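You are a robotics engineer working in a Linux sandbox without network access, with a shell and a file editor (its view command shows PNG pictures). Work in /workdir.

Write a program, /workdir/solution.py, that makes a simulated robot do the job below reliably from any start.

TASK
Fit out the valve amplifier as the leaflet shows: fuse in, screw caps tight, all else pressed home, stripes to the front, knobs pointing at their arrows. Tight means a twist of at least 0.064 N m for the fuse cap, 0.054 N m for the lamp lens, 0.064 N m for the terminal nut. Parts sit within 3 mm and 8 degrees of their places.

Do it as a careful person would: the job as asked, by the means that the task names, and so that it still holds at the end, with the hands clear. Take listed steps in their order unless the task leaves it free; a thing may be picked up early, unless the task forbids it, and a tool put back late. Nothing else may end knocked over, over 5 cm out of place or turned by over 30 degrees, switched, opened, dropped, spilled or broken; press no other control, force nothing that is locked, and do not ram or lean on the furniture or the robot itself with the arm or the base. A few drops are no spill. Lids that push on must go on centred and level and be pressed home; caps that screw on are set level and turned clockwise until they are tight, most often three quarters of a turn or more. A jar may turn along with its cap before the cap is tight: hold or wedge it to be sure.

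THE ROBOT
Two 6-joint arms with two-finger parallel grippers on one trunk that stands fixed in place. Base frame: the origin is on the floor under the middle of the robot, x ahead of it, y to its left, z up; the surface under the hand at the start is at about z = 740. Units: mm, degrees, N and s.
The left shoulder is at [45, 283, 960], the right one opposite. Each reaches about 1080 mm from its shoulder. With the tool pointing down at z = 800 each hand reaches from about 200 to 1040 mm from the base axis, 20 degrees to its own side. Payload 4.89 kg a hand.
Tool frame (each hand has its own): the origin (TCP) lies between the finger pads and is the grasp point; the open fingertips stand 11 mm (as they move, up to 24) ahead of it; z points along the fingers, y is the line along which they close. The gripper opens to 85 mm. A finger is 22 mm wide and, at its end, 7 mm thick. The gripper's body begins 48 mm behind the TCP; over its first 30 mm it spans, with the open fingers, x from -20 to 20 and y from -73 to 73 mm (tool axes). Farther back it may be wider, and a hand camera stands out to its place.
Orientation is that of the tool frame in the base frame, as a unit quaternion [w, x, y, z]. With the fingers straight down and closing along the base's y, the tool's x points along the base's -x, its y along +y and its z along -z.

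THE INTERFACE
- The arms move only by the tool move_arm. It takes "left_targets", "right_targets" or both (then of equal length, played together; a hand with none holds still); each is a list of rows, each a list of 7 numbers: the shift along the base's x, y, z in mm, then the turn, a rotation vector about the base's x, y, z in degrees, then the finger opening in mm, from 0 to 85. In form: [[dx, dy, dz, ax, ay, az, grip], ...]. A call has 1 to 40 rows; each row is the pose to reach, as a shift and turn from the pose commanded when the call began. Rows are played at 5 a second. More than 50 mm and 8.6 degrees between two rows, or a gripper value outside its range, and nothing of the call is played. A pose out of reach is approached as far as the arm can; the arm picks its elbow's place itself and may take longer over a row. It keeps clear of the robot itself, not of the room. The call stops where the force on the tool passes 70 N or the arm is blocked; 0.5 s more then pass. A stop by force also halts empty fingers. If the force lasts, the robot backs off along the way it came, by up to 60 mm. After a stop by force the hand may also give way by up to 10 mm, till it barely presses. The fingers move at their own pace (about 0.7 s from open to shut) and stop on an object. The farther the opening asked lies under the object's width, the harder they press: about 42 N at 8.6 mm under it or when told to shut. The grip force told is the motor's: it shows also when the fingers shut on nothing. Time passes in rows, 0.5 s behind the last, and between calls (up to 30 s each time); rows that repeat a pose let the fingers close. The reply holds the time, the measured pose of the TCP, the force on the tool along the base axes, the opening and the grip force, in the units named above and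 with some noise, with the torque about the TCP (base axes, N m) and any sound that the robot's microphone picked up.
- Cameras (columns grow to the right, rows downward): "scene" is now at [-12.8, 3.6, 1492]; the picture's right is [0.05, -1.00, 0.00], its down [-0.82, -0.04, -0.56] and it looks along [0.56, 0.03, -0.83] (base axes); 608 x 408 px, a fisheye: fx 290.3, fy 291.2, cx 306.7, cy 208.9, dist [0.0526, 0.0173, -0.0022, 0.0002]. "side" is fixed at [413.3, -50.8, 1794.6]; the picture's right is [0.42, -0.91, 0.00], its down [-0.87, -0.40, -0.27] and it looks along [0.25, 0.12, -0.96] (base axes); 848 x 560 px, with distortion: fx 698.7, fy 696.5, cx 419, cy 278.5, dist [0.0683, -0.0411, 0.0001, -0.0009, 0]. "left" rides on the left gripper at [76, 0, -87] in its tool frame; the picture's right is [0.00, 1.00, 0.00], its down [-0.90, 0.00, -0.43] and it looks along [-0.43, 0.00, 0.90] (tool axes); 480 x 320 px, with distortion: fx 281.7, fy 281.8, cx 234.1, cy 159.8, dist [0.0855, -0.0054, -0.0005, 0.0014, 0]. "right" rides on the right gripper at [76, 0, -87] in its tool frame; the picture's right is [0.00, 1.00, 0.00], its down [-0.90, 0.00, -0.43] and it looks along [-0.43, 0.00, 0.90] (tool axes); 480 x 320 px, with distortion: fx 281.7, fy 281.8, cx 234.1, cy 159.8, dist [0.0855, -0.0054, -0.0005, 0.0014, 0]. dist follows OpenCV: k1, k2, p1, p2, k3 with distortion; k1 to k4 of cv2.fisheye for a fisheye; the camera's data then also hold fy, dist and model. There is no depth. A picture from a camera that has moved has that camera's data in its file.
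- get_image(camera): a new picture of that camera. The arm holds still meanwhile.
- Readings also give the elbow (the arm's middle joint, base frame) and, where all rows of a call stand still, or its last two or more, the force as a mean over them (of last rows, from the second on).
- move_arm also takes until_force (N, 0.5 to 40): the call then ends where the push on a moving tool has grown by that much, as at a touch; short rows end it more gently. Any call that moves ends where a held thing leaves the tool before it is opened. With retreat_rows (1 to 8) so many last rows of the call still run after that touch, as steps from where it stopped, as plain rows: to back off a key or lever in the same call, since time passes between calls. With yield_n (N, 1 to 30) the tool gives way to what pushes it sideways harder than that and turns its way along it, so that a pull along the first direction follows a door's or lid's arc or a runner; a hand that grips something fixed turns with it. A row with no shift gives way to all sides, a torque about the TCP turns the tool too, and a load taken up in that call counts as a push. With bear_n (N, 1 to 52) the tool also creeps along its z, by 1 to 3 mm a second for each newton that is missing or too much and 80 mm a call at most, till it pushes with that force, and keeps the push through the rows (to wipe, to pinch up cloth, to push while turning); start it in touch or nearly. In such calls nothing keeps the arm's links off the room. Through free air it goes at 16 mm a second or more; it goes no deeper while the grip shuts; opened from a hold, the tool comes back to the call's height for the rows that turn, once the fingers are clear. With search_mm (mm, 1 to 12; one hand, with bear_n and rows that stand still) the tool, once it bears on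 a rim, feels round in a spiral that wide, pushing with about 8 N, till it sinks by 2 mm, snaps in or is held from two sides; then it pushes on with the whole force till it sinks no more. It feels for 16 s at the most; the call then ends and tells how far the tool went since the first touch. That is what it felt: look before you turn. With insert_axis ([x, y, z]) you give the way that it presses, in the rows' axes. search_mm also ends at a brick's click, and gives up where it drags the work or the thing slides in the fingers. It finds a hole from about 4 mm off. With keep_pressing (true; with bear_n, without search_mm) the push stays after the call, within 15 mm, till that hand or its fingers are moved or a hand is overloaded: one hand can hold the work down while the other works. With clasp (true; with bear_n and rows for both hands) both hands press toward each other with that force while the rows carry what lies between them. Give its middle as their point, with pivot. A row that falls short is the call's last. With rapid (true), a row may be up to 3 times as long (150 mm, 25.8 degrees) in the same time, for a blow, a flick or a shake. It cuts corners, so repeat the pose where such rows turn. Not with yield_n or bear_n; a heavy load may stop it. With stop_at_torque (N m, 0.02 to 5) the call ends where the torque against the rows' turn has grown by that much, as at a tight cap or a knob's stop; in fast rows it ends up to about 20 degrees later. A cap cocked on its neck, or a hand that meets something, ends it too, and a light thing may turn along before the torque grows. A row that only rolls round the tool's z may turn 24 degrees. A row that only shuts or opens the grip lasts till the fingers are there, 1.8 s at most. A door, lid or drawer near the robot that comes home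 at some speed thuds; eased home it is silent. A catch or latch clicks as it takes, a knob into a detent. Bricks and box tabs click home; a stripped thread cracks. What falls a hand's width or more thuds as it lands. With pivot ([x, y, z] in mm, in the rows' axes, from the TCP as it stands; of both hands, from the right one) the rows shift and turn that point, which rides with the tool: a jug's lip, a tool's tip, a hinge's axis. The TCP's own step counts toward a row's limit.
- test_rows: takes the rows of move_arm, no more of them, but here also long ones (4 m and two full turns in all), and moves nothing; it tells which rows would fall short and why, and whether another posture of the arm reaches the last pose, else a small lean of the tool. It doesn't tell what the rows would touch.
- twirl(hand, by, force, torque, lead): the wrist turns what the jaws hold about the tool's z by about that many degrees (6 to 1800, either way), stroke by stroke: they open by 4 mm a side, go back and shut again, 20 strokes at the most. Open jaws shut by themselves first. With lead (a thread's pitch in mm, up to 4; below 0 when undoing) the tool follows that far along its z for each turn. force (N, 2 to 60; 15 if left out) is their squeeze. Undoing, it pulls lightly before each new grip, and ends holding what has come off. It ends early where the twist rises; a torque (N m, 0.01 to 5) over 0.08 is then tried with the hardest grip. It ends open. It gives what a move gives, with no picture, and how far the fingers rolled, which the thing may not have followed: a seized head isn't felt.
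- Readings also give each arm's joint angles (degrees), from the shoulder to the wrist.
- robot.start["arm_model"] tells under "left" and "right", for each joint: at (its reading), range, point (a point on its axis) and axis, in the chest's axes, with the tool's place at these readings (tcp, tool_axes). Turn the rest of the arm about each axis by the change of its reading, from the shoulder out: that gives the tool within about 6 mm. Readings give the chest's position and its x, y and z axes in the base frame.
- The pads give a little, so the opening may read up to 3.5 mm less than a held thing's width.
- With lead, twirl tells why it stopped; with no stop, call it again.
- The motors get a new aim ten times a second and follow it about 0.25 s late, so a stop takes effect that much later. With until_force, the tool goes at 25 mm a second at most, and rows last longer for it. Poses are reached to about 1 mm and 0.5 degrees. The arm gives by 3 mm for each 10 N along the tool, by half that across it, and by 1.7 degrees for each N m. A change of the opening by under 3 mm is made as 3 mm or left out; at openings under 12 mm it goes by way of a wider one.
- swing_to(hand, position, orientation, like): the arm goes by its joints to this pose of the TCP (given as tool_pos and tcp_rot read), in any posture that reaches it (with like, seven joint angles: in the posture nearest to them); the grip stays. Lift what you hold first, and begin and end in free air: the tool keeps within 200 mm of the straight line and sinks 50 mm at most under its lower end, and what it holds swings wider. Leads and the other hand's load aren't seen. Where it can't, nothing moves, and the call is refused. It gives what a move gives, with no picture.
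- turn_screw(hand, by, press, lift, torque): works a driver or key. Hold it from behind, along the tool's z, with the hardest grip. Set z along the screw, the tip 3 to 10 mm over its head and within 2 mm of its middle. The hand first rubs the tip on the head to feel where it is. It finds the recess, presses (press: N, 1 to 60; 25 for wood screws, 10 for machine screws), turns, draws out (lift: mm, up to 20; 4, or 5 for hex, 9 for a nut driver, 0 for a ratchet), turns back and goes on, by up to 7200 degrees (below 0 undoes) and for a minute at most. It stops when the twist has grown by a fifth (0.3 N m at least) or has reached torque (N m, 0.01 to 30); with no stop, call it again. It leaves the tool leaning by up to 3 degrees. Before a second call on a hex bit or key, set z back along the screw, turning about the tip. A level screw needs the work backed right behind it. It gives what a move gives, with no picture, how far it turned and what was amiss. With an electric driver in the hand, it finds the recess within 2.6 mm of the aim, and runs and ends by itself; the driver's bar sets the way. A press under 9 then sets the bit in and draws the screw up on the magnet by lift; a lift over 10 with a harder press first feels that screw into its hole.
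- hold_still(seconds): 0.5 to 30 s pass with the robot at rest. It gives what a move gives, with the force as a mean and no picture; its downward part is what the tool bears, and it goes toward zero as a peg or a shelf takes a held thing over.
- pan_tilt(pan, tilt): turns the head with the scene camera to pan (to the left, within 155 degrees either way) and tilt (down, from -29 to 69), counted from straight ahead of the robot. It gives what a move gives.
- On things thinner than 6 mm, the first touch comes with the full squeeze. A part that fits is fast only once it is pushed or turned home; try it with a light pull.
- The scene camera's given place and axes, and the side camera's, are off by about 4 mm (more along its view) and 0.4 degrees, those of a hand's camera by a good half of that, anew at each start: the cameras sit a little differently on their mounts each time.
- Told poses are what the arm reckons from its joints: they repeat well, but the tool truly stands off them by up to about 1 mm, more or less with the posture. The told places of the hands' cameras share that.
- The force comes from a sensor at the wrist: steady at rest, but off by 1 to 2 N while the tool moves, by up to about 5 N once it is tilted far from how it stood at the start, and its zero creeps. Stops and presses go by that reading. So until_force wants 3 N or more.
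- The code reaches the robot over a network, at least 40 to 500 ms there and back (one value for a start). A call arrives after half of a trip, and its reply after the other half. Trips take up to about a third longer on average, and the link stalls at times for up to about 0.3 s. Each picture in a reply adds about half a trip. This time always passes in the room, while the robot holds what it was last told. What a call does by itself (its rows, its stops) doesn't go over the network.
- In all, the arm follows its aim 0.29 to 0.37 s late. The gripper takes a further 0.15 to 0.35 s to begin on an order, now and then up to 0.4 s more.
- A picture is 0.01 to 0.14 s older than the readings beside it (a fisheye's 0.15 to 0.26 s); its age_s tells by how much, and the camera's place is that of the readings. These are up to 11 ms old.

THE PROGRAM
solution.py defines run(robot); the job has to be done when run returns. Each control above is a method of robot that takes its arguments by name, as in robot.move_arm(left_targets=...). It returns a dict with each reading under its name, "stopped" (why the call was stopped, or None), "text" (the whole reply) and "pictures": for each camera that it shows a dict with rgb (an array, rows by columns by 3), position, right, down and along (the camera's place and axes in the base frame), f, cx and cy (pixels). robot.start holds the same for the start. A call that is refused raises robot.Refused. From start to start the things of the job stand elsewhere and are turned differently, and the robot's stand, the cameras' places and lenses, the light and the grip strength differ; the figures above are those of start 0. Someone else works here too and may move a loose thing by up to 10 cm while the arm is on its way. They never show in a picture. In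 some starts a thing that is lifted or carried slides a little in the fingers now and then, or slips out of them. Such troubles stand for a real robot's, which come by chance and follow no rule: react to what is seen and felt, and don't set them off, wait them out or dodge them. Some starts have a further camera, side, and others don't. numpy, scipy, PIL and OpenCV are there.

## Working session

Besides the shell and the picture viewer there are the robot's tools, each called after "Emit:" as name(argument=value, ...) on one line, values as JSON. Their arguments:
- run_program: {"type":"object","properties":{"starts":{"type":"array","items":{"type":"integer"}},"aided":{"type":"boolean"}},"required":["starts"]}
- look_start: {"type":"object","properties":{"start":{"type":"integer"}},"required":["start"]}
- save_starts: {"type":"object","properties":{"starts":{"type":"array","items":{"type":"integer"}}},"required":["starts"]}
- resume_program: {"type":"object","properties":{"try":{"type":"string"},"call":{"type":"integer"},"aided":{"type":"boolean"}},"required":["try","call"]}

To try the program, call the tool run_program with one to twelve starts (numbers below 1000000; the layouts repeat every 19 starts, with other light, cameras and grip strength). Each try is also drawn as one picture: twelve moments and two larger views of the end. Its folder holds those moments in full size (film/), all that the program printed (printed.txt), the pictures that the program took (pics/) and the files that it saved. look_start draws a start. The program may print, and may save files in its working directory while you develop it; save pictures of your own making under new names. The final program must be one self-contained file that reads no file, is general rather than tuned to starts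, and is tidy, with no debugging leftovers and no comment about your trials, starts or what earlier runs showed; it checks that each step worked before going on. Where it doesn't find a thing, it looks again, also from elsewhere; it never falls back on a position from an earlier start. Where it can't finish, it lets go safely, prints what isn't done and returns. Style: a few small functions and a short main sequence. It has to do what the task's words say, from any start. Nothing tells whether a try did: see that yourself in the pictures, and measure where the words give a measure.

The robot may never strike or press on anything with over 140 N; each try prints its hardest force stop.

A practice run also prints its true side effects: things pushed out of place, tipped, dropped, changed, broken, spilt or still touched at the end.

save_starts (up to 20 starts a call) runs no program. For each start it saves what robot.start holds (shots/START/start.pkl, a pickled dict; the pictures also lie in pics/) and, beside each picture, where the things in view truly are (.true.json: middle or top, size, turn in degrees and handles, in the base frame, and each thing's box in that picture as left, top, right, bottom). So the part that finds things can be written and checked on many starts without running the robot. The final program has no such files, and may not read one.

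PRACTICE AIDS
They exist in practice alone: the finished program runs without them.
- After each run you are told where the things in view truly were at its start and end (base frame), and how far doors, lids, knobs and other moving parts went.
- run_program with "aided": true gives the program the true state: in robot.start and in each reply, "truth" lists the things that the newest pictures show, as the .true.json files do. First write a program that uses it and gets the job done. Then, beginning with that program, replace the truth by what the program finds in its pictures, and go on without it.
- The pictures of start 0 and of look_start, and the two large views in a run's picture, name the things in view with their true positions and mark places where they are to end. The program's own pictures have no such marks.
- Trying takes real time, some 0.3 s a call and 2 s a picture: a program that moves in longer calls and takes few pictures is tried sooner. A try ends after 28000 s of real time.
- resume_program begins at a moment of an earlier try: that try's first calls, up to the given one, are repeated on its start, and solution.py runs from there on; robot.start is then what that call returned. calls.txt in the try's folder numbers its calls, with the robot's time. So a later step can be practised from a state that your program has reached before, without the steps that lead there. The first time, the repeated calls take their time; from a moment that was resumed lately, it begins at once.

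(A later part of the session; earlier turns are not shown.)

View /workdir/pics/a.png

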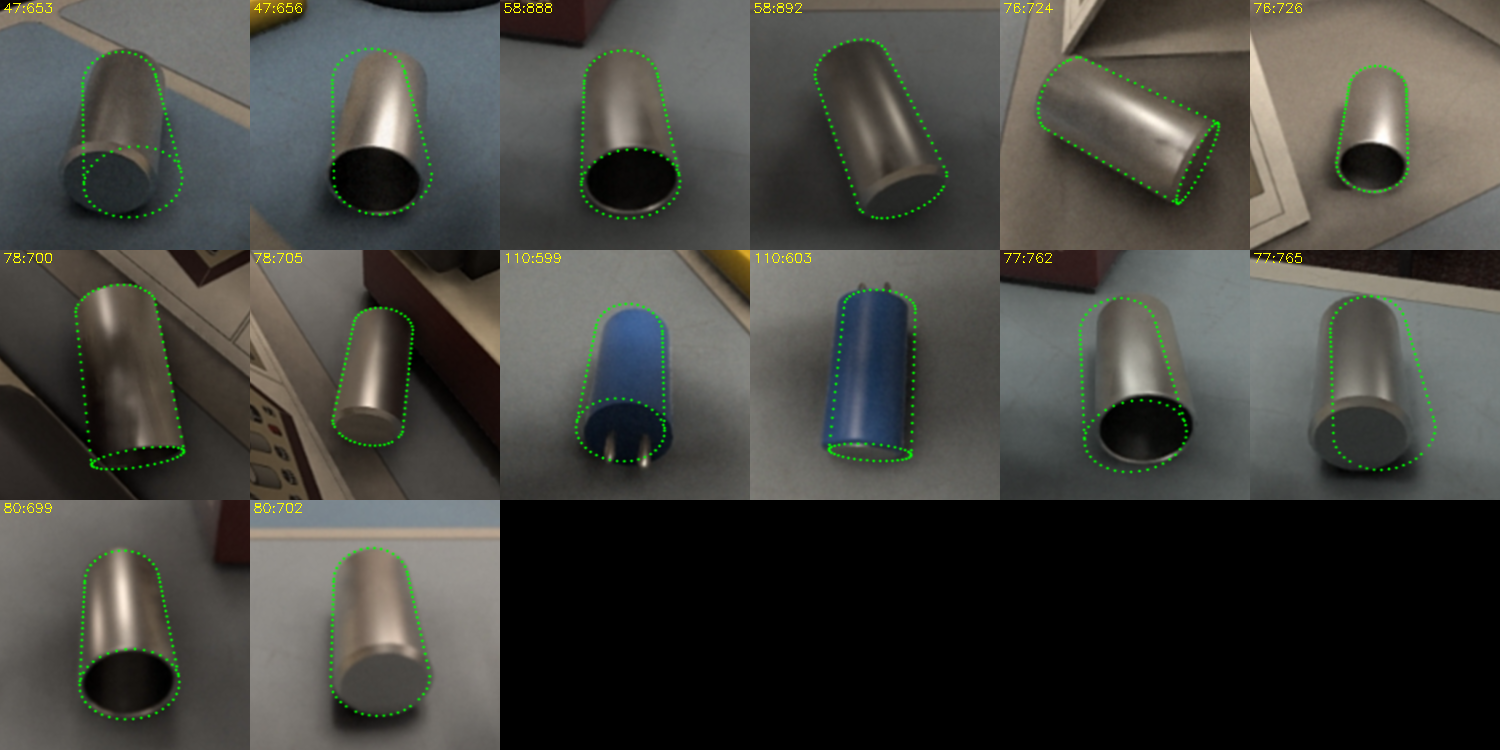

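```bash
cd /workdir/dev; wc -l *.py | tail -80; cat a_core.py
```

```text
    15 g0.py
   146 g_plan.py
   259 h_skills.py
    70 i_main.py
    31 lib0.py
    14 mont.py
   249 old_b.py
    40 old_c.py
    19 ph.py
     8 pk2png.py
     7 st.py
     4 sub.py
    15 t1.py
    11 t10.py
    10 t11.py
    15 t12.py
    13 t13.py
     4 t14.py
     6 t15.py
    13 t16.py
     9 t17.py
    15 t18.py
    14 t19.py
    33 t2.py
    10 t20.py
     6 t21.py
    44 t22.py
    12 t23.py
    16 t24.py
    14 t25.py
     5 t26.py
    11 t27.py
    24 t28.py
    17 t29.py
    17 t3.py
     8 t30.py
    11 t31.py
    32 t32.py
    12 t33.py
     4 t34.py
    12 t35.py
    10 t36.py
    14 t37.py
    11 t38.py
    13 t39.py
    13 t4.py
    28 t40.py
    21 t41.py
    15 t42.py
    10 t43.py
    13 t44.py
    15 t45.py
    14 t46.py
    19 t47.py
     8 t48.py
    14 t49.py
     6 t5.py
    15 t50.py
    16 t51.py
    21 t52.py
    17 t53.py
    11 t54.py
     9 t6.py
     9 t7.py
    23 t8.py
    15 t9.py
    30 vw.py
    17 x_a.py
    20 x_b.py
    21 x_c.py
    23 x_d.py
    10 x_e.py
    32 x_f.py
    32 x_g.py
    32 x_h.py
    10 x_i.py
    74 x_lib.py
    23 x_reach.py
   107 z_dev.py
  3979 total
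"""Fit out the valve amplifier, part by part, in the order of its leaflet.

Lengths are in mm, angles in degrees. A pose is a 4 x 4 matrix in the base frame.
A stance is [x, y, z, heading, lean] of a tool: the heading is the way its camera
faces, and the lean swings the fingers from straight down toward the heading.
"""
from collections import Counter
from contextlib import suppress
from dataclasses import dataclass, replace
from functools import cache
from itertools import product

import cv2
import numpy as np
from scipy.ndimage import distance_transform_edt, gaussian_filter, maximum_filter
from scipy.optimize import least_squares
from scipy.signal import fftconvolve
from scipy.spatial import Delaunay, cKDTree
from scipy.spatial.transform import Rotation

TABLE = 740.0
UP = np.array([0.0, 0.0, 1.0])


class Trouble(Exception):
    """A step went amiss and has to be looked at anew."""


# ---------------------------------------------------------------- geometry

def unit(v):
    return v / (np.linalg.norm(v, axis=-1, keepdims=True) + 1e-12)


def wrap(angle, period=360.0):
    return (angle + period / 2) % period - period / 2


def bearing(v):
    return np.degrees(np.arctan2(v[..., 1], v[..., 0]))


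def spoke(angle):
    a = np.radians(angle)
    return np.stack([np.cos(a), np.sin(a), 0 * a], -1)


def pose(place=(0, 0, 0), turn=(0, 0, 0)):
    """The pose with this origin and this rotation vector."""
    m = np.eye(4)
    m[:3, :3] = Rotation.from_rotvec(np.array(turn, float), degrees=True).as_matrix()
    m[:3, 3] = place
    return m


def upright(place, yaw=0.0):
    return pose(place, (0, 0, yaw))


def inverse(m):
    return np.linalg.inv(m)


def carry(m, points):
    return np.asarray(points, float) @ np.swapaxes(m[..., :3, :3], -1, -2) + (
        m[..., None, :3, 3] if m.ndim > 2 else m[:3, 3])


def turn_between(a, b):
    """The rotation vector that takes the axes of pose a to those of pose b."""
    return Rotation.from_matrix(b[..., :3, :3] @ a[:3, :3].T).as_rotvec(degrees=True)


def tool_pose(stance):
    stance = np.asarray(stance, float)
    ahead, lean = spoke(stance[..., 3]), np.radians(stance[..., 4:])
    m = np.zeros(stance.shape[:-1] + (4, 4))
    m[..., :3, 0] = -ahead * np.cos(lean) - UP * np.sin(lean)
    m[..., :3, 1] = spoke(stance[..., 3] + 90)
    m[..., :3, 2] = ahead * np.sin(lean) - UP * np.cos(lean)
    m[..., :3, 3] = stance[..., :3]
    m[..., 3, 3] = 1
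    return m


def stance_of(tool):
    lean = np.degrees(np.arctan2(-tool[2, 0], -tool[2, 2]))
    return np.array([*tool[:3, 3], wrap(bearing(tool[:3, 1]) - 90), lean])


def between(start, end, step, turn):
    """Evenly spaced stances that follow start and finish with end."""
    way = np.asarray(end, float) - start
    count = max(1, int(np.ceil(max(np.linalg.norm(way[:3]) / step, np.linalg.norm(way[3:]) / turn))))
    return start + np.arange(1, count + 1)[:, None] / count * way
```

```bash
cd /workdir/dev; cat b_solid.py c_things.py
```

```text
# ---------------------------------------------------------------- solids and outlines

@dataclass
class Solid:
    """A box, or a cylinder round its z, given by its middle's pose and half its sizes."""
    at: np.ndarray
    half: np.ndarray
    round: bool = False

    def moved(self, by):
        return Solid(by @ self.at, self.half, self.round)

    def distance(self, points):
        q = np.abs((points - self.at[:3, 3]) @ self.at[:3, :3])
        if self.round:
            q = np.stack([np.hypot(q[..., 0], q[..., 1]), q[..., 2]], -1) - self.half[1:]
        else:
            q = q - self.half
        return np.linalg.norm(np.maximum(q, 0), axis=-1) + np.minimum(q.max(-1), 0)

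    def corners(self, margin=0.0):
        if self.round:
            local = np.vstack([spoke(np.arange(0, 360, 20)) + UP * z for z in (-1, 1)])
        else:
            local = np.array(list(product((-1, 0, 1), repeat=3)))
        return carry(self.at, local * (self.half + margin))

    def balls(self):
        """Spheres that about fill the solid, as rows of centre and radius."""
        radius = min(self.half.min(), 14)
        inner = np.array(list(product(*(np.linspace(radius - h, h - radius, int(np.ceil((h - radius) / (0.8 * radius))) + 1)
                                        for h in self.half))))
        if self.round:
            inner[:, :2] *= np.minimum(1, (self.half[0] - radius) / np.hypot(inner[:, :1] + 1e-9, inner[:, 1:2]))
        return np.c_[carry(self.at, inner), np.full(len(inner), radius)]


def box(low, high):
    return Solid(pose(np.add(low, high) / 2), np.abs(np.subtract(high, low)) / 2)


def drum(radius, bottom, top, x=0.0, y=0.0):
    return Solid(pose((x, y, (bottom + top) / 2)), np.array([radius, radius, (top - bottom) / 2]), True)


def clearance(solids, points, radii=0.0, enough=40.0):
    """How far each sphere stays from the nearest solid, counted up to enough."""
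    room = np.full(points.shape[:-1], float(enough))
    flat = points.reshape(-1, 3)
    bounds = box(flat.min(0), flat.max(0))
    for solid in solids:
        if bounds.distance(solid.at[:3, 3]) < np.linalg.norm(solid.half) + np.max(radii) + enough:
            room = np.minimum(room, solid.distance(points) - radii)
    return room


def arc(centre, radius, angles, shade=0):
    """Outline rows: point, direction, and whether the right side is brighter (1) or darker (-1)."""
    angles = np.asarray(angles, float)
    return np.c_[centre + radius * spoke(angles), spoke(angles + 90), np.full(len(angles), shade)]


def line(start, end, count, shade=0):
    way = np.subtract(end, start)
    share = (np.arange(count)[:, None] + 0.5) / count
    return np.c_[start + share * way, np.tile([*unit(way), shade], (count, 1))]


def polygon(corners, spacing, shade=0):
    ends = zip(corners, np.roll(corners, -1, 0))
    return np.vstack([line(a, b, int(np.linalg.norm(b - a) / spacing) + 1, shade) for a, b in ends])


def rectangle(x, y, z):
    return np.array([(x, -y, z), (x, y, z), (-x, y, z), (-x, -y, z)], float)


def lathe_outline(profile, eye):
    """The rims and flanks that show from eye of a round thing, given as (radius, height) from below."""
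    corners = np.array([(0, profile[0][1]), *profile, (0, profile[-1][1])], float)
    normals = unit(np.diff(corners, axis=0)[:, ::-1] * [1, -1])
    angles, toward, away = np.arange(5.0, 360, 10), bearing(eye), max(np.hypot(*eye[:2]), 1e-6)
    offsets = normals[:, 1] * eye[2] - (normals * corners[:-1]).sum(1)
    faces = normals[:, :1] * away * np.cos(np.radians(angles - toward)) + offsets[:, None] > 0
    rows = []
    for i, (radius, height) in enumerate(profile):
        sharp = normals[i] @ normals[i + 1] < 0.6
        rows.append(arc(UP * height, radius, angles[faces[i] | faces[i + 1] if sharp else faces[i] ^ faces[i + 1]]))
    for low, high, normal, offset in zip(corners[1:], corners[2:], normals[1:], offsets[1:]):
        count = int(min((high[1] - low[1]) * np.hypot(*unit(eye)[:2]) / 1.6, 18))
        if count and abs(offset) < normal[0] * away:
            for side in np.array([-1, 1]) * np.degrees(np.arccos(-offset / normal[0] / away)):
                rows.append(line(*(r * spoke(toward + side) + UP * z for r, z in (low, high)), count))
    return np.vstack(rows)


# ---------------------------------------------------------------- seeing

MOUNT = pose((75.6, 0, -86.8), (0, -25.43, 0)) @ pose(turn=(0, 0, 90))
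SHIFTS, TURNS = np.eye(6)[:3], np.eye(6)[3:]
SLIDING = np.array([SHIFTS[0], SHIFTS[1], TURNS[2]])


def fingertip(gap):
    """How far the fingertips stand ahead of the TCP."""
    return np.sqrt(57.5 ** 2 - (gap / 2 - 5.7) ** 2) - 33.3


def finger_solids(gap):
    tip = fingertip(gap)
    pieces = [(11, 0, 7.5, 0, 15), (11, 0, 14, 6, 42), (14, 0, 33, 40, 60), (19, -gap / 2, 66 - 0.4 * gap, 58, 85)]
    return [box((-x, side * (gap / 2 + inner), tip - back), (x, side * (gap / 2 + outer), tip - front))
            for side in (-1, 1) for x, inner, outer, front, back in pieces]


class View:
    """A hand camera's picture, freed of lens distortion, and where it was taken from."""

    def __init__(self, picture, arm):
        self.arm, self.gap = arm, arm.gap
        axes = np.array([picture["right"], picture["down"], picture["along"]]).T
        self.tool = pose(arm.tool[:3, 3], Rotation.from_matrix(axes @ MOUNT[:3, :3].T).as_rotvec(degrees=True))
        self.lens = np.array([[picture["f"], 0, picture["cx"]], [0, picture["fy"], picture["cy"]], [0, 0, 1]])
        height, width = picture["rgb"].shape[:2]
        u, v = cv2.initUndistortRectifyMap(self.lens, np.array(picture["dist"], float), None, self.lens,
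                                           (width, height), cv2.CV_32FC1)
        rgb = picture["rgb"].astype(np.float32)
        self.rgb = cv2.GaussianBlur(cv2.remap(rgb, u, v, cv2.INTER_CUBIC, borderMode=cv2.BORDER_REPLICATE), (0, 0), 0.5)
        self.grain = 1.0 + 2 * np.median(np.linalg.norm(np.diff(self.rgb, axis=1), axis=-1))
        self.frame = (u > 2) & (u < width - 3) & (v > 2) & (v < height - 3)
        self.frame &= ~self.cover([s.moved(self.tool) for s in finger_solids(self.gap)], 1.5)

    @property
    def camera(self):
        return self.tool @ self.arm.mount

    @property
    def eye(self):
        return self.camera[:3, 3]

    def project(self, points, mount=None):
        camera = self.camera if mount is None else self.tool @ mount
        local = (points - camera[:3, 3]) @ camera[:3, :3]
        return local[..., :2] / np.maximum(local[..., 2:], 3) * self.lens.diagonal()[:2] + self.lens[:2, 2]

    def sample(self, uv):
        """Colours at pixel places, which come as rows by columns by 2."""
        return cv2.remap(self.rgb, uv.astype(np.float32), None, cv2.INTER_CUBIC, borderMode=cv2.BORDER_REPLICATE)

    def cover(self, solids, margin=0.0):
        """The pixels that these solids fill."""
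        mask = np.zeros(self.rgb.shape[:2], np.uint8)
        for solid in solids:
            hull = cv2.convexHull(self.project(solid.corners(margin)).round().astype(np.int32))
            cv2.fillConvexPoly(mask, hull, 1)
        return mask > 0

    def shows(self, points, hidden=None):
        u, v = np.moveaxis(self.project(points).round().astype(int), -1, 0)
        height, width = self.frame.shape
        clear = self.frame if hidden is None else self.frame & ~hidden
        return (u >= 0) & (u < width) & (v >= 0) & (v < height) & clear[v % height, u % width]

    def in_front(self, solids, point):
        """The pixels filled by those solids that may hide something at point."""
        ray = point + np.linspace(0, 1, 40)[:, None] ** 2 * (self.eye - point)
        return self.cover([s for s in solids if np.argmin(s.distance(ray)) > 0], 1.5)


class Trace:
    """How much of an edge a view shows beside each point of an outline."""
    STEP = 0.5

    def __init__(self, view, rows, place, reach, hidden):
        points = carry(place, rows[:, :3])
        shown = view.shows(points, hidden)
        self.view, self.local, self.points = view, rows[shown, :3], points[shown]
        if not len(self.points):
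            return
        self.uv = view.project(self.points)
        along = unit(view.project(self.points + 0.1 * rows[shown, 3:6] @ place[:3, :3].T) - self.uv)
        self.normal = along[:, ::-1] * [-1, 1]
        count = int(reach * view.lens[0, 0] / np.linalg.norm(view.eye - self.points.mean(0)) / self.STEP) + 4
        self.offsets = np.arange(-count, count + 1) * self.STEP
        across = np.arange(-count - 1, count + 2)[None, :, None] * self.STEP * self.normal[:, None]
        colour = sum(view.sample((self.uv + side * along)[:, None] + across) for side in (-1, 0, 1)) / 3
        change = colour[:, 2:] - colour[:, :-2]
        shade = rows[shown, 6:]
        self.change = np.linalg.norm(change, axis=-1) * (shade * change.sum(-1) >= 0)
        self.strength = self.change / (self.change + 2 * view.grain)

    def nearest(self, within):
        """Offset and strength of the best edge within so many pixels of each point."""
        left, mid, right = self.change[:, :-2], self.change[:, 1:-1], self.change[:, 2:]
        offset = self.offsets[1:-1] + self.STEP * (left - right) / np.minimum(2 * (left - 2 * mid + right), -1e-6)
        strength = self.strength[:, 1:-1] * (mid >= left) * (mid > right)
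        merit = strength * np.exp(-0.5 * (offset / within) ** 2)
        best = np.arange(len(mid)), merit.argmax(1)
        return np.where(merit[best] > 0.02, offset[best], 0), np.where(merit[best] > 0.02, strength[best], 0)

    def rates(self, place, moves):
        """Pixels by which each point crosses its edge for one unit of each move of the thing."""
        moved = [carry(nudged(place, 0.1 * move), self.local) for move in moves]
        return np.stack([((self.view.project(m) - self.uv) * self.normal).sum(1) * 10 for m in moved], 1)


def nudged(place, twist):
    """The pose after a shift and a turn about its own origin, both in base axes."""
    m = pose(turn=twist[3:]) @ place
    m[:3, 3] = place[:3, 3] + twist[:3]
    return m


def trace(views, outline, place, reach, hidden):
    traces = [Trace(v, outline(carry(inverse(place), v.eye)), place, reach, h) for v, h in zip(views, hidden)]
    return [t for t in traces if len(t.points) >= 6]


def fit(views, outline, place, moves, reach, solids=(), covers=()):
    """Slide an outline onto the edges in the views, by up to reach units of each move.

    Solids may hide it and covers do. Returns the pose, the mean edge strength along the
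    outline (0 to 1) and the number of points seen.
    """
    sample = outline(np.array([0, 100.0, 200]))[:, :3]
    hidden = [v.in_front(solids, carry(place, sample.mean(0))) | v.cover(covers, 1) for v in views]
    lever = np.linalg.norm(sample, axis=1).max()
    unit_size = np.linalg.norm(moves[:, :3], axis=1) + np.radians(np.linalg.norm(moves[:, 3:], axis=1)) * lever
    tries = np.random.default_rng(0).uniform(-1, 1, (60 * 3 ** min(len(moves), 4), len(moves)))
    for span in [s for s in (reach, reach / 3) if s > 1] + [0, 0, 0]:
        traces = trace(views, outline, place, 1.3 * span * np.linalg.norm(unit_size), hidden)
        if not traces:
            return place, 0.0, 0
        step = search_step(traces, place, moves, tries * span) if span else polish_step(traces, place, moves)
        place = nudged(place, step @ moves)
    found = [t.nearest(1.0) for t in trace(views, outline, place, 0, hidden)] or [([], [])]
    offset, strength = np.concatenate(found, 1)
    return place, np.sum(strength * np.exp(-(offset / 0.9) ** 2)) / max(len(offset), 1), len(offset)


def search_step(traces, place, moves, steps):
    total = -0.01 * sum(len(t.points) for t in traces) * (steps ** 2).sum(1) / (steps ** 2).max()
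    for t in traces:
        index = (t.rates(place, moves) @ steps.T - t.offsets[0]) / t.STEP + 0.5
        ridge = t.strength - 0.7 * cv2.blur(t.strength, (13, 1))
        total += np.take_along_axis(ridge, index.astype(int).clip(0, len(t.offsets) - 1), 1).sum(0)
    return steps[total.argmax()]


def polish_step(traces, place, moves):
    rates = np.vstack([t.rates(place, moves) for t in traces])
    offset, strength = np.concatenate([t.nearest(1.2) for t in traces], 1)
    step = np.zeros(len(moves))
    for _ in range(4):
        weighted = rates.T * strength ** 2 / (1 + ((offset - rates @ step) / 0.5) ** 2)
        step = np.linalg.solve(weighted @ rates + 0.03 * np.eye(len(moves)), weighted @ offset)
    return step


def level_grid(low, high, z, pitch):
    x, y = np.meshgrid(np.arange(low[0], high[0], pitch), np.arange(low[1], high[1], pitch), indexing="ij")
    return np.stack([x, y, np.full_like(x, z)], -1)


def edge_field(views, grid, solids=()):
    """The edges that the views show in a level grid, as complex numbers: their strength, and twice their angle."""
    total, weights = np.zeros(grid.shape[:2], np.complex64), np.full(grid.shape[:2], 0.02, np.float32)
    for view in views:
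        shown = np.argwhere(view.shows(grid[::10, ::10])) * 10
        if not len(shown):
            continue
        window = tuple(slice(max(a - 10, 0), b + 10) for a, b in zip(shown.min(0), shown.max(0)))
        uv = view.project(grid[window]).astype(np.float32)
        colour = cv2.GaussianBlur(view.sample(uv), (0, 0), 0.7)
        x, y = cv2.Sobel(colour, -1, 0, 1) / 4, cv2.Sobel(colour, -1, 1, 0) / 4
        xx, xy, yy = (cv2.transform(a * b, np.ones((1, 3))) for a, b in ((x, x), (x, y), (y, y)))
        clear = cv2.erode((view.frame & ~view.cover(solids, 2)).astype(np.float32), np.ones((5, 5)))
        weight = cv2.remap(clear, uv, None, cv2.INTER_LINEAR) * unit(view.eye - grid[window])[..., 2] ** 4
        total[window] += weight * (xx - yy + 2j * xy) / (xx + yy + (1.5 * view.grain) ** 2)
        weights[window] += weight
    return gaussian_filter(total / weights, 0.6)


def sightings(edges, grid, rows, yaws, count, allowed=True):
    """The poses in the grid at which a flat outline best matches an edge field, with their scores."""
    pitch = grid[1, 0, 0] - grid[0, 0, 0]
    size = int(np.linalg.norm(rows[:, :2], axis=1).max() / pitch) + 1
    scores = []
    for yaw in yaws:
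        cells = size - np.round(carry(upright(0, yaw), rows[:, :3])[:, :2] / pitch).astype(int)
        kernel = np.zeros((2 * size + 1,) * 2, np.complex64)
        np.add.at(kernel, tuple(cells.T), -np.exp(-2j * np.radians(bearing(rows[:, 3:5]) + yaw)) / len(rows))
        scores.append(fftconvolve(edges, kernel, "same").real * allowed)
    best, which = np.max(scores, 0), np.argmax(scores, 0)
    peaks = np.argwhere((best == maximum_filter(best, size)) & (best > 0.05))
    peaks = sorted(map(tuple, peaks), key=lambda cell: -best[cell])[:count]
    return [(upright(grid[cell], yaws[which[cell]]), best[cell]) for cell in peaks]


def stereo_points(view, neighbours):
    """The points of textured surfaces on which two views from either side agree with this one."""
    def texture(v):
        colour = cv2.pyrDown(np.log(v.rgb.clip(0) + 30))
        return (colour - cv2.blur(colour, (5, 1))) * cv2.erode(v.frame.astype(np.uint8), np.ones((3, 11)))[::2, ::2, None]

    def mean(image):
        return cv2.blur(cv2.transform(image, np.ones((1, 3))), (5, 5))

    half = np.diag([0.5, 0.5, 1.0])
    own, rays, depths = texture(view), inverse(half @ view.lens), 1 / np.linspace(1 / 800, 1 / 160, 130)
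    energy, match = mean(own ** 2), np.ones((len(depths), *own.shape[:2]), np.float32)
    for other in neighbours:
        theirs, step = texture(other), inverse(other.camera) @ view.camera
        for layer, depth in zip(match, depths):
            plane = half @ other.lens @ (step[:3, :3] + np.outer(step[:3, 3], UP) / depth) @ rays
            seen = cv2.warpPerspective(theirs, plane, own.shape[1::-1], flags=cv2.WARP_INVERSE_MAP | cv2.INTER_LINEAR)
            np.minimum(layer, 2 * mean(own * seen) / (energy + mean(seen ** 2) + 1e-4), out=layer)
    best = match.argmax(0)
    rival = np.where(np.abs(np.arange(len(depths))[:, None, None] - best) > 5, match, -1).max(0)
    v, u = np.nonzero((match.max(0) > np.maximum(0.7, rival + 0.08)) & (np.abs(own).max(-1) > 0.015))
    return carry(view.camera, np.c_[u, v, np.ones(len(u))] @ rays.T * depths[best[v, u], None])


def scan(rows):
    """The points above the table that show in rows of views taken side by side, without strays and phantoms in mid-air."""
    points = np.vstack([stereo_points(b, (a, c)) for row in rows for a, b, c in zip(row, row[1:], row[2:])])
    points = points[points[:, 2] > TABLE + 13]
    points = points[cKDTree(points).query(points, [30])[0][:, 0] < 18]
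    return points[(points[:, 2] < TABLE + 200) | (cKDTree(points).query(points - 100 * UP)[0] < 60)]


# ---------------------------------------------------------------- the chassis and the rack

PLATE_MOVES = SLIDING * [[1], [1], [0.4]]
BENCH = (300, -650), (1100, 650)
DECK = 50.0
SHELF = 20.0
CIRCLE = np.arange(7.5, 360, 15)
RINGS = [(-88, -3, 20), (88, -3, 20), (0, 58, 19), (-48, 58, 15), (48, 58, 15)]
DECK_RINGS = np.vstack([arc((x, y, DECK), r, CIRCLE, shade) for x, y, outer in RINGS
                        for r, shade in ((outer, 1), (11.7, -1))])
DECK_MARKS = np.vstack([DECK_RINGS, polygon(rectangle(149.5, 89.5, DECK), 12, -1)])
CHASSIS = [box((-150, -90, 0), (150, 90, DECK)), drum(9, DECK, 72, -128, -62), drum(9, DECK, 61, -87, -62),
           *(drum(4, DECK, 65, x, -62) for x in (-42, 0, 42)), *(drum(5, DECK, 68, x, -62) for x in (87, 128)),
           *(drum(13, DECK, 57, x, -3) for x in (-29, 29)),
           *(box((side * 82, 47, DECK), (side * 146, 74, 106)) for side in (-1, 1)),
           *(box((side * 89, 33, DECK), (side * 139, 88, 100)) for side in (-1, 1))]
RACK = box((-135, -62.5, 0), (135, 62.5, SHELF))
RACK_HOLES = [(-35, 34, SHELF), (35, 34, SHELF)]
RACK_MARKS = np.vstack([polygon(rectangle(135, 62.5, SHELF), 6), *(arc(hole, 8, np.arange(0, 360, 8)) for hole in RACK_HOLES)])


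def find_plate(views, marks, solids=()):
    """The pose of a thing on the table whose level top carries these marks, or None."""
    grid = level_grid(*BENCH, TABLE + marks[0, 2], 2.5)
    for place, score in sightings(edge_field(views, grid, solids), grid, marks, np.arange(0, 360, 2), 1):
        if score > 0.4:
            return fit(views, lambda eye: marks, nudged(place, -marks[0, 2] * SHIFTS[2]), PLATE_MOVES, 6, solids)[0]


def calibrate(views, chassis):
    """Find how the camera sits on its hand from views of the deck from all round; returns the chassis's pose."""
    arm, free = views[0].arm, np.vstack([SLIDING, SHIFTS[2]]) * [[1], [1], [0.3], [1]]
    for reach in (9, 2, 0):
        seen = [fit([view], lambda eye: DECK_MARKS, chassis, free, reach) for view in views]
        traces = [Trace(view, DECK_RINGS, place, 0, None) for view, (place, quality, _) in zip(views, seen) if quality > 0.4]
        edges = [(t, *t.nearest(1.2)) for t in traces if len(t.points) > 20]
        if len(edges) < 4:
            raise Trouble("the deck did not show well enough to set up a camera")

        def guess(x, start=upright([*chassis[:2, 3], TABLE], bearing(chassis[:3, 0]))):
            return MOUNT @ pose(x[:3], x[3:6]), nudged(start, np.r_[x[6:9], 0, 0, x[9]])

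        def misfit(x):
            mount, place = guess(x)
            off = np.concatenate([(((t.view.project(carry(place, t.local), mount) - t.uv) * t.normal).sum(1) - offset)
                                  * strength for t, offset, strength in edges])
            return np.r_[off / np.sqrt(1 + np.abs(off) / 0.3), x[:3] / 5, x[3:6] / 0.6, x[8] / 2]

        arm.mount, chassis = guess(least_squares(misfit, np.zeros(10)).x)
    return chassis
```

```bash
cd /workdir/dev; cat d_arm.py e_parts.py
```

```text
# ---------------------------------------------------------------- the arms

SPAN, ROLL = 812.0, 165.0
STROKE = 90     # how far the hand turns at a time when it screws something on
PARKED = (280, 640, 1080, 20, 0)
PALM = [box((-20, -40, -85), (20, 40, -48)), drum(38, -113, -85), box((62, -22, -118), (97, 22, -81)),
        box((-55, -17, -129), (-30, 17, -78))]
WRIST_BALLS = [(50, 0, -120, 22), (0, 0, -145, 42), (0, 0, -195, 45), (0, 0, -242, 60)]
TRUNK = [box((-200, -480, 0), (130, 480, 1050)), box((-200, -130, 0), (130, 130, 1600))]


@cache
def hand_balls(gap):
    edges = np.vstack([solid.corners(-2.5) for solid in PALM if not solid.round])
    return np.vstack([solid.balls() for solid in PALM + finger_solids(gap)] + [WRIST_BALLS, np.c_[edges, np.full(len(edges), 3)]])


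def raised(stance, by):
    return stance + np.multiply.outer(by, [0, 0, 1, 0, 0])


def backed(stance, by):
    """The stance drawn back along its own fingers."""
    way = tool_pose(stance)[..., :3, 2] * np.asarray(by)[..., None]
    return stance - np.concatenate([way, 0 * way[..., :2]], -1)


class Arm:
    """One arm: its readings, its reach and its plain moves."""

    def __init__(self, robot, side):
        self.robot, self.side = robot, side
        self.sign = 1 if side == "left" else -1
        self.shoulder = np.array(robot.start["chest position"]) + (60, 420 * self.sign, 0)
        self.mount, self.grip, self.snapped = MOUNT, 85.0, False
        self.load = self.hold = self.origin = None
        self.tried = np.zeros((0, 5))       # the stances with which it has reached for parts
        self.read(robot.start)

    def read(self, reply):
        w, x, y, z = reply[self.side + "_tcp_rot"]
        self.tool = pose(reply[self.side + "_tool_pos"], Rotation.from_quat([x, y, z, w]).as_rotvec(degrees=True))
        self.gap, self.force = reply[self.side + "_finger_gap"], np.array(reply[self.side + "_contact_force"])
        self.snapped |= "snap" in str(reply.get("heard"))
        return reply

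    def mirrored(self, stance):
        """This arm's match of a stance of the left arm."""
        return np.array(stance, float) * [1, self.sign, 1, self.sign, 1]

    def links(self, tool):
        """Where the wrist's joints lie for tool poses, how far the arm spans and how far the hand rolls."""
        z = tool[..., :3, 2]
        wrist = tool[..., :3, 3] - 242 * z
        out = wrist - self.shoulder
        aside = np.degrees(np.arcsin(np.minimum(134 / np.hypot(out[..., 0], out[..., 1]), 1)))
        plane = bearing(out) + self.sign * aside
        across = spoke(plane + 90)
        stem = unit(np.cross(z, across))
        joints = np.stack([wrist - 100 * stem + self.sign * share * across for share in (0, 67, 134)], -2)
        roll = np.degrees(np.arctan2((tool[..., :3, 1] * stem).sum(-1), -(tool[..., :3, 0] * stem).sum(-1)))
        return joints, np.linalg.norm(joints[..., -1, :] - self.shoulder, axis=-1), roll, plane

    def leeway(self, stance):
        """About how far the arm is from its joints' ends, from the other shoulder and from folding onto itself."""
        tool = tool_pose(stance)
        _, span, roll, plane = self.links(tool)
        fold = (tool[..., :3, 2] * spoke(plane + 90 * self.sign)).sum(-1)
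        return np.min([SPAN - span, span - 220, 2 * (ROLL - np.abs(roll)), 5 * (57 + plane * self.sign), 200 * (0.76 - fold)], 0)

    def strain(self, stance):
        """A cost that grows as the arm nears its limits."""
        _, span, roll, _ = self.links(tool_pose(stance))
        return (span - 770).clip(0) / 10 + (np.abs(roll) - 110).clip(0) / 15

    def within_reach(self, stance):
        """The stance, drawn toward the shoulder as far as needed."""
        nearer = stance + np.outer(np.arange(0, 300, 5), [*unit(self.shoulder[:2] - stance[:2]), 0, 0, 0])
        return nearer[(self.leeway(nearer) > 0).argmax()]

    def unwound(self, stance):
        """The same stance, with its heading counted the way that the wrist really turns."""
        *_, roll, plane = self.links(tool_pose(stance))
        return np.r_[stance[:3], plane - roll + wrap(stance[3] - plane + roll), stance[4]]

    @property
    def stance(self):
        return self.unwound(stance_of(self.tool))

    def stance_for(self, place):
        """The stance that puts the held part at this pose."""
        return stance_of(place @ inverse(self.hold))

    def play(self, stances, **options):
        return self.follow(tool_pose(stances), **options)

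    def follow(self, tools, **options):
        """Play tool poses as the rows of one call; returns why it was stopped, if it was."""
        shifts = np.round(tools[:, :3, 3] - self.tool[:3, 3])
        rows = np.c_[shifts, turn_between(self.tool, tools), np.full(len(tools), self.grip)]
        stopped = self.read(self.robot.move_arm(**{self.side + "_targets": rows.tolist()}, **options))["stopped"]
        if self.load:
            self.load.place = self.tool @ self.hold
            if self.gap < self.load.kind.radius:
                name, self.load = self.load.kind.name, None
                raise Trouble(f"the {name} left the fingers")
        return stopped

    def glide(self, goal, step=35.0):
        """Go straight through free air."""
        for allowed in (1.2, 4):
            path = between(self.stance, self.unwound(goal), step, 8)
            for first in range(0, len(path), 20):
                if stopped := self.play(path[first:first + 20]):
                    raise Trouble(f"the {self.side} arm was {stopped}")
            if np.linalg.norm(self.tool[:3, 3] - goal[:3]) < allowed:
                return
        raise Trouble(f"the {self.side} arm fell short")

    def feel(self, goal, force, step=2.0):
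        """Creep straight to the goal; tells whether a touch ended the move before."""
        path = between(self.stance, self.unwound(goal), step, 3)
        return any(self.play(path[first:first + 40], until_force=force) for first in range(0, len(path), 40))

    def sink(self, level, force, step=2.0):
        """Creep straight down to below the level, till a touch; returns how far above the level that was."""
        self.feel(raised(self.stance, level - self.stance[2] - 4 - force / 2), force, step)
        return self.stance[2] - level

    def search(self, spread):
        """Feel round in a spiral while bearing down."""
        self.play([self.stance] * 2, bear_n=9, search_mm=spread, insert_axis=[0, 0, -1])

    def is_caught(self):
        """Whether a nudge to either side shows the held part to stand in something."""
        aside, pushes = np.round(2.3 * self.tool[:3, 1]), []
        for shift in (aside + UP, -2 * aside, aside - UP):
            self.play([self.stance + np.r_[shift, 0, 0]] * 3)
            pushes.append(self.force @ unit(aside))
        return pushes[1] - pushes[0] > 3

    def stroke(self, lead):
        """Screw on by one stroke and turn the open hand back; tells whether the twist rose."""
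        start = self.tool
        reply = self.read(self.robot.twirl(hand=self.side, by=STROKE, force=15, torque=0.1, lead=lead))
        self.grip, back = self.gap, bearing((inverse(self.tool) @ start)[:3, 0])
        self.follow(np.array([self.tool @ upright(0, turn) for turn in np.linspace(0, back, int(abs(back) / 8) + 2)]))
        return "torque" in (reply["stopped"] or "")

    def rise(self, by):
        self.play(between(self.stance, raised(self.stance, by), 15, 8))

    def set_grip(self, grip):
        self.grip = float(np.clip(grip, 0, 85))
        self.play([self.stance] * 2)

    def look(self):
        return View(self.robot.get_image(camera=self.side)["pictures"][self.side], self)


# ---------------------------------------------------------------- the parts

@dataclass(eq=False)
class Kind:
    """A sort of part. Its own frame stands in the middle of its bottom, with x toward its mark."""
    name: str
    profile: list       # (radius, height) from below
    tint: tuple         # logarithms of red over green and of blue over green; None for glass
    holds: tuple        # heights at which the fingertips may take it, best first
    pins: float = 0     # how far its pins stand out below
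    mark: tuple = ()    # the ends of its stripe or pointer, as (radius, height)
    period: float = 0   # the turn after which it fits its seat again; 0 if any turn will do
    lead: float = 0     # the pitch of its thread
    flats: float = 0    # the angle between its flats, if it has any

    @property
    def radius(self):
        return max(r for r, _ in self.profile)

    @property
    def height(self):
        return self.profile[-1][1]


GREY = (0.03, -0.06)
FUSE = Kind("fuse", [(3.1, 0), (3.1, 32)], None, (22,))
FUSE_CAP = Kind("fuse cap", [(9.1, 0), (9.1, 25.5)], GREY, (10,), lead=1.5)
LENS = Kind("lamp lens", [(8.8, 0), (8.8, 9), (7.3, 13.5), (4, 16.5), (1, 17.5)], (0.49, -1.35), (3,), lead=1.25)
BLACK_NUT = Kind("black nut", [(7.6, 0), (7.6, 16)], GREY, (4,), lead=1.0)
RED_NUT = Kind("red nut", [(7.6, 0), (7.6, 16)], (0.8, -0.07), (4,), lead=1.0)
KNOB = Kind("knob", [(11, 0), (11, 16)], GREY, (4,), mark=((4, 16.5), (10, 16.5)), period=360, flats=30)
CAPACITOR = Kind("capacitor", [(13.4, 0), (13.4, 54)], (-0.33, 0.38), (25, 36), 11, ((13.5, 4), (13.5, 40)), 360)
CAN = Kind("screening can", [(15, 0), (15, 56), (13.3, 58)], GREY, (30, 40))
DRIVER = Kind("driver valve", [(10, 0), (10, 40), (7, 47), (3, 50)], None, (22,), 10, period=90)
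RECTIFIER = Kind("rectifier", [(16.5, 0), (16, 72), (12, 81), (5, 86)], None, (45, 56), 14, ((17, 3), (17, 17)), 360)
OUTPUT = Kind("output valve", [(16.7, 0), (16.7, 26), (21.3, 65), (20, 76), (13, 92), (11, 103), (4, 108)],
              None, (52,), 14, ((17, 3), (17, 21)), 360)
RACK_STOCK = [(FUSE, -105, 34, 4), (DRIVER, -105, -34, SHELF), (DRIVER, -35, -34, SHELF), (RECTIFIER, 35, -34, SHELF),
              (OUTPUT, 105, -34, SHELF), (OUTPUT, 105, 34, SHELF)]


@dataclass(eq=False)
class Seat:
    """Where a part belongs on the chassis, as the leaflet shows it."""
    kind: Kind
    at: tuple           # of the part's bottom, when it is home
    entry: float        # how far above home it first meets the seat
    slack: float        # how near to home it comes under a light push once it has entered
    turns: float = 0    # of its thread
    facing: float = -90

    @property
    def snaps(self):
        return not self.turns and self.kind is not FUSE

    @property
    def hover(self):
        return self.entry + 16

    def place(self, chassis, like=None):
        """The pose of the part at home; of all that will do, the one that is turned most like the given pose."""
        home, period = chassis @ upright(self.at, self.facing), self.kind.period
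        turn = 0 if like is None else wrap(bearing(like[:3, 0]) - bearing(home[:3, 0]))
        return home @ upright(0, period * round(turn / period) if period else turn)

    def holds(self, part, chassis):
        return part.matches(Part(self.kind, self.place(chassis)))


SEATS = [Seat(FUSE, (-128, -62, 52), 20, 9), Seat(FUSE_CAP, (-128, -62, 62), 22, 5, 1.8), Seat(LENS, (-87, -62, 54), 7, 4.7, 2),
         Seat(BLACK_NUT, (128, -62, 55), 13, 7, 6), Seat(RED_NUT, (87, -62, 55), 13, 7, 6),
         *(Seat(KNOB, (x, -62, 53), 11, 6, facing=90) for x in (-42, 0, 42)),
         *(Seat(CAPACITOR, (x, 58, DECK), 11, 8) for x in (-48, 48)),
         *(Seat(DRIVER, (x, -3, DECK), 10, 7.5) for x in (-29, 29)),
         *(Seat(CAN, (x, -3, DECK), 50, 4.2) for x in (-29, 29)),
         Seat(RECTIFIER, (0, 58, DECK), 14, 9), *(Seat(OUTPUT, (x, -3, DECK), 14, 9) for x in (-88, 88))]


def lying_pose(kind, middle, toward):
    """The pose of a part that lies with its middle there and its top toward that bearing."""
    return upright(middle, toward) @ pose((-kind.height / 2, 0, 0), (0, 90, 0))


@dataclass(eq=False)
class Part:
    kind: Kind
    place: np.ndarray
    keyed: bool = False     # whether its turn about its own axis is known
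    seated: bool = False    # whether it has been put in its seat, and only awaits the check
    score: float = 0.0      # how well it stood out in the survey
    quality: float = 0.0    # how well its outline showed when it was last fitted

    @property
    def lies(self):
        return abs(self.place[2, 2]) < 0.7

    @property
    def inverted(self):
        return self.place[2, 2] < -0.7

    @property
    def middle(self):
        return carry(self.place, UP * self.kind.height / 2)

    @property
    def top(self):
        return self.middle[2] + (self.kind.radius if self.lies else self.kind.height / 2)

    @property
    def lift(self):
        """How far it has to be lifted to be clear of what it rests on or in."""
        return 14 + (0 if self.lies else 16 if self.kind is FUSE else self.kind.pins)

    def solids(self):
        kind = self.kind
        shoulder = min(max(z for r, z in kind.profile if r > 0.85 * kind.radius) + 5, kind.height)
        tiers = [(1, 0, shoulder), (0.8, shoulder, kind.height), (0.5, -kind.pins, 0)]
        return [drum(share * kind.radius, bottom, top).moved(self.place) for share, bottom, top in tiers if top > bottom]

    def flipped(self):
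        return self.place @ pose(UP * self.kind.height, (180, 0, 0))

    def best_of(self, views):
        return sorted((v for v in views if v.shows(self.middle)), key=lambda v: np.linalg.norm(v.eye - self.middle))[:6]

    def matches(self, other):
        return self.kind is other.kind and np.linalg.norm(self.middle - other.middle) < 15

    def refit(self, views, reach, solids=()):
        """Correct the pose by the views; returns the number of outline points that were in sight."""
        def outline(eye):
            rows = lathe_outline(self.kind.profile, eye)
            return rows[carry(self.place, rows[:, :3])[:, 2] > floor]

        floor = TABLE + SHELF if self.kind is FUSE and abs(self.middle[2] - TABLE - SHELF) < 2 else 0
        moves = SLIDING * [[1], [1], [80 / self.kind.height]] if self.lies else SLIDING[:2]
        self.place, self.quality, seen = fit(views, outline, self.place, moves, reach, solids)
        return seen

    def has_tint(self, views, solids=()):
        kind = self.kind
        if kind.tint is None:
            return True
        inside = carry(self.place, [0.3 * kind.radius * spoke(a) + UP * kind.height * z
                                    for a in (0, 120, 240) for z in np.linspace(0.2, 0.8, 5)])
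        seen = np.vstack([v.sample(v.project(inside)[None])[0][v.shows(inside, v.in_front(solids, self.middle))] for v in views])
        if not len(seen):
            return False
        red, green, blue = np.log(np.median(seen, 0) + 8)
        misses = np.outer(np.linspace(1, 2, 11), kind.tint) - (red - green, blue - green)
        return np.linalg.norm(misses, axis=1).min() < 0.16 + 0.3 * np.hypot(*kind.tint)

    def mark_in(self, view, solids=()):
        """How plainly the view shows the stripe or pointer, and by how much it stands off the part's x."""
        radius, height = np.linspace(*self.kind.mark, 8).T[..., None, None]
        angles = np.arange(-180.0, 180)
        lanes = [carry(self.place, radius * spoke(angles) + side * spoke(angles + 90) + UP * height) for side in (-3, 0, 3)]
        left, mid, right = (np.log(view.sample(view.project(lane)).min(-1).clip(0) + 12) for lane in lanes)
        outward = UP if np.ptp(height) == 0 else spoke(angles)
        facing = (unit(view.eye - lanes[1]) * (outward @ self.place[:3, :3].T)).sum(-1)
        shown = view.shows(lanes[1], view.in_front(solids, lanes[1].mean((0, 1)))) & (facing > 0.2)
        score = ((mid - np.maximum(left, right)) * shown).sum(0) / np.maximum(shown.sum(0), 4)
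        offsets = wrap(angles - angles[score.argmax()])
        weights = (score - 0.4 * score.max()).clip(1e-9) * (np.abs(offsets) < 30)
        return score.max(), angles[score.argmax()] + np.average(offsets, weights=weights)

    def pattern(self, views, solids=()):
        """How much there is to see on the bottom's face, such as pins or a hollow; a middling value if it is unseen."""
        face = carry(self.place, [r * self.kind.radius * spoke(a) for r in (0.15, 0.35, 0.55, 0.75) for a in range(0, 360, 20)])
        for view in views:
            shown = view.shows(face, view.in_front(solids, face[0]))
            if unit(face[0] - view.eye) @ self.place[:3, 2] > 0.15 and shown.mean() > 0.8:
                return np.log(view.sample(view.project(face[shown])[None]).clip(0) + 8).std()
        return 0.2


def flat_outline(kind, lies):
    """The level above its floor at which a part shows best from above, and its outline there."""
    if not lies:
        radius, level = max(((r, z) for r, z in kind.profile if r > 0.85 * kind.radius), key=lambda corner: corner[1])
        return level, arc(0, radius, np.arange(0, 360, 7.5))
    half, radius = kind.height / 2, kind.radius
    flanks = [line((-half, y * radius, 0), (half, y * radius, 0), 16) for y in (-1, -1, -0.7, -0.35, 0, 0.35, 0.7, 1, 1)]
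    ends = [line((x * half, -radius, 0), (x * half, radius, 0), 9) for x in (-1.3, -1.15, -1, -1, 1, 1, 1.15, 1.3)]
    return radius, np.vstack(flanks + ends)


def spot_parts(views, kinds, floor, spread, allowed, solids):
    """Whatever may be one of these kinds of part, standing or lying at the level floor where allowed."""
    grid, fields, parts = level_grid(*spread, floor, 1.3), {}, []
    allowed = allowed(grid)
    for kind, lies in product(kinds, (False, True)):
        level, rows = flat_outline(kind, lies)
        step = round(level / 4) * 4
        if step not in fields:
            fields[step] = edge_field(views, grid + UP * step, solids)
        yaws = np.arange(0, 180, 300 / kind.height) if lies else [0]
        for place, score in sightings(fields[step], grid, rows, yaws, 16, allowed):
            part = Part(kind, lying_pose(kind, place[:3, 3] + UP * level, bearing(place[:3, 0])) if lies else place, score=score)
            near = part.best_of(views)
            if score > 0.25 and len(near) > 1 and part.has_tint(near, solids) and part.refit(near, 4, solids) > 20:
                parts.append(part)
    return parts
```

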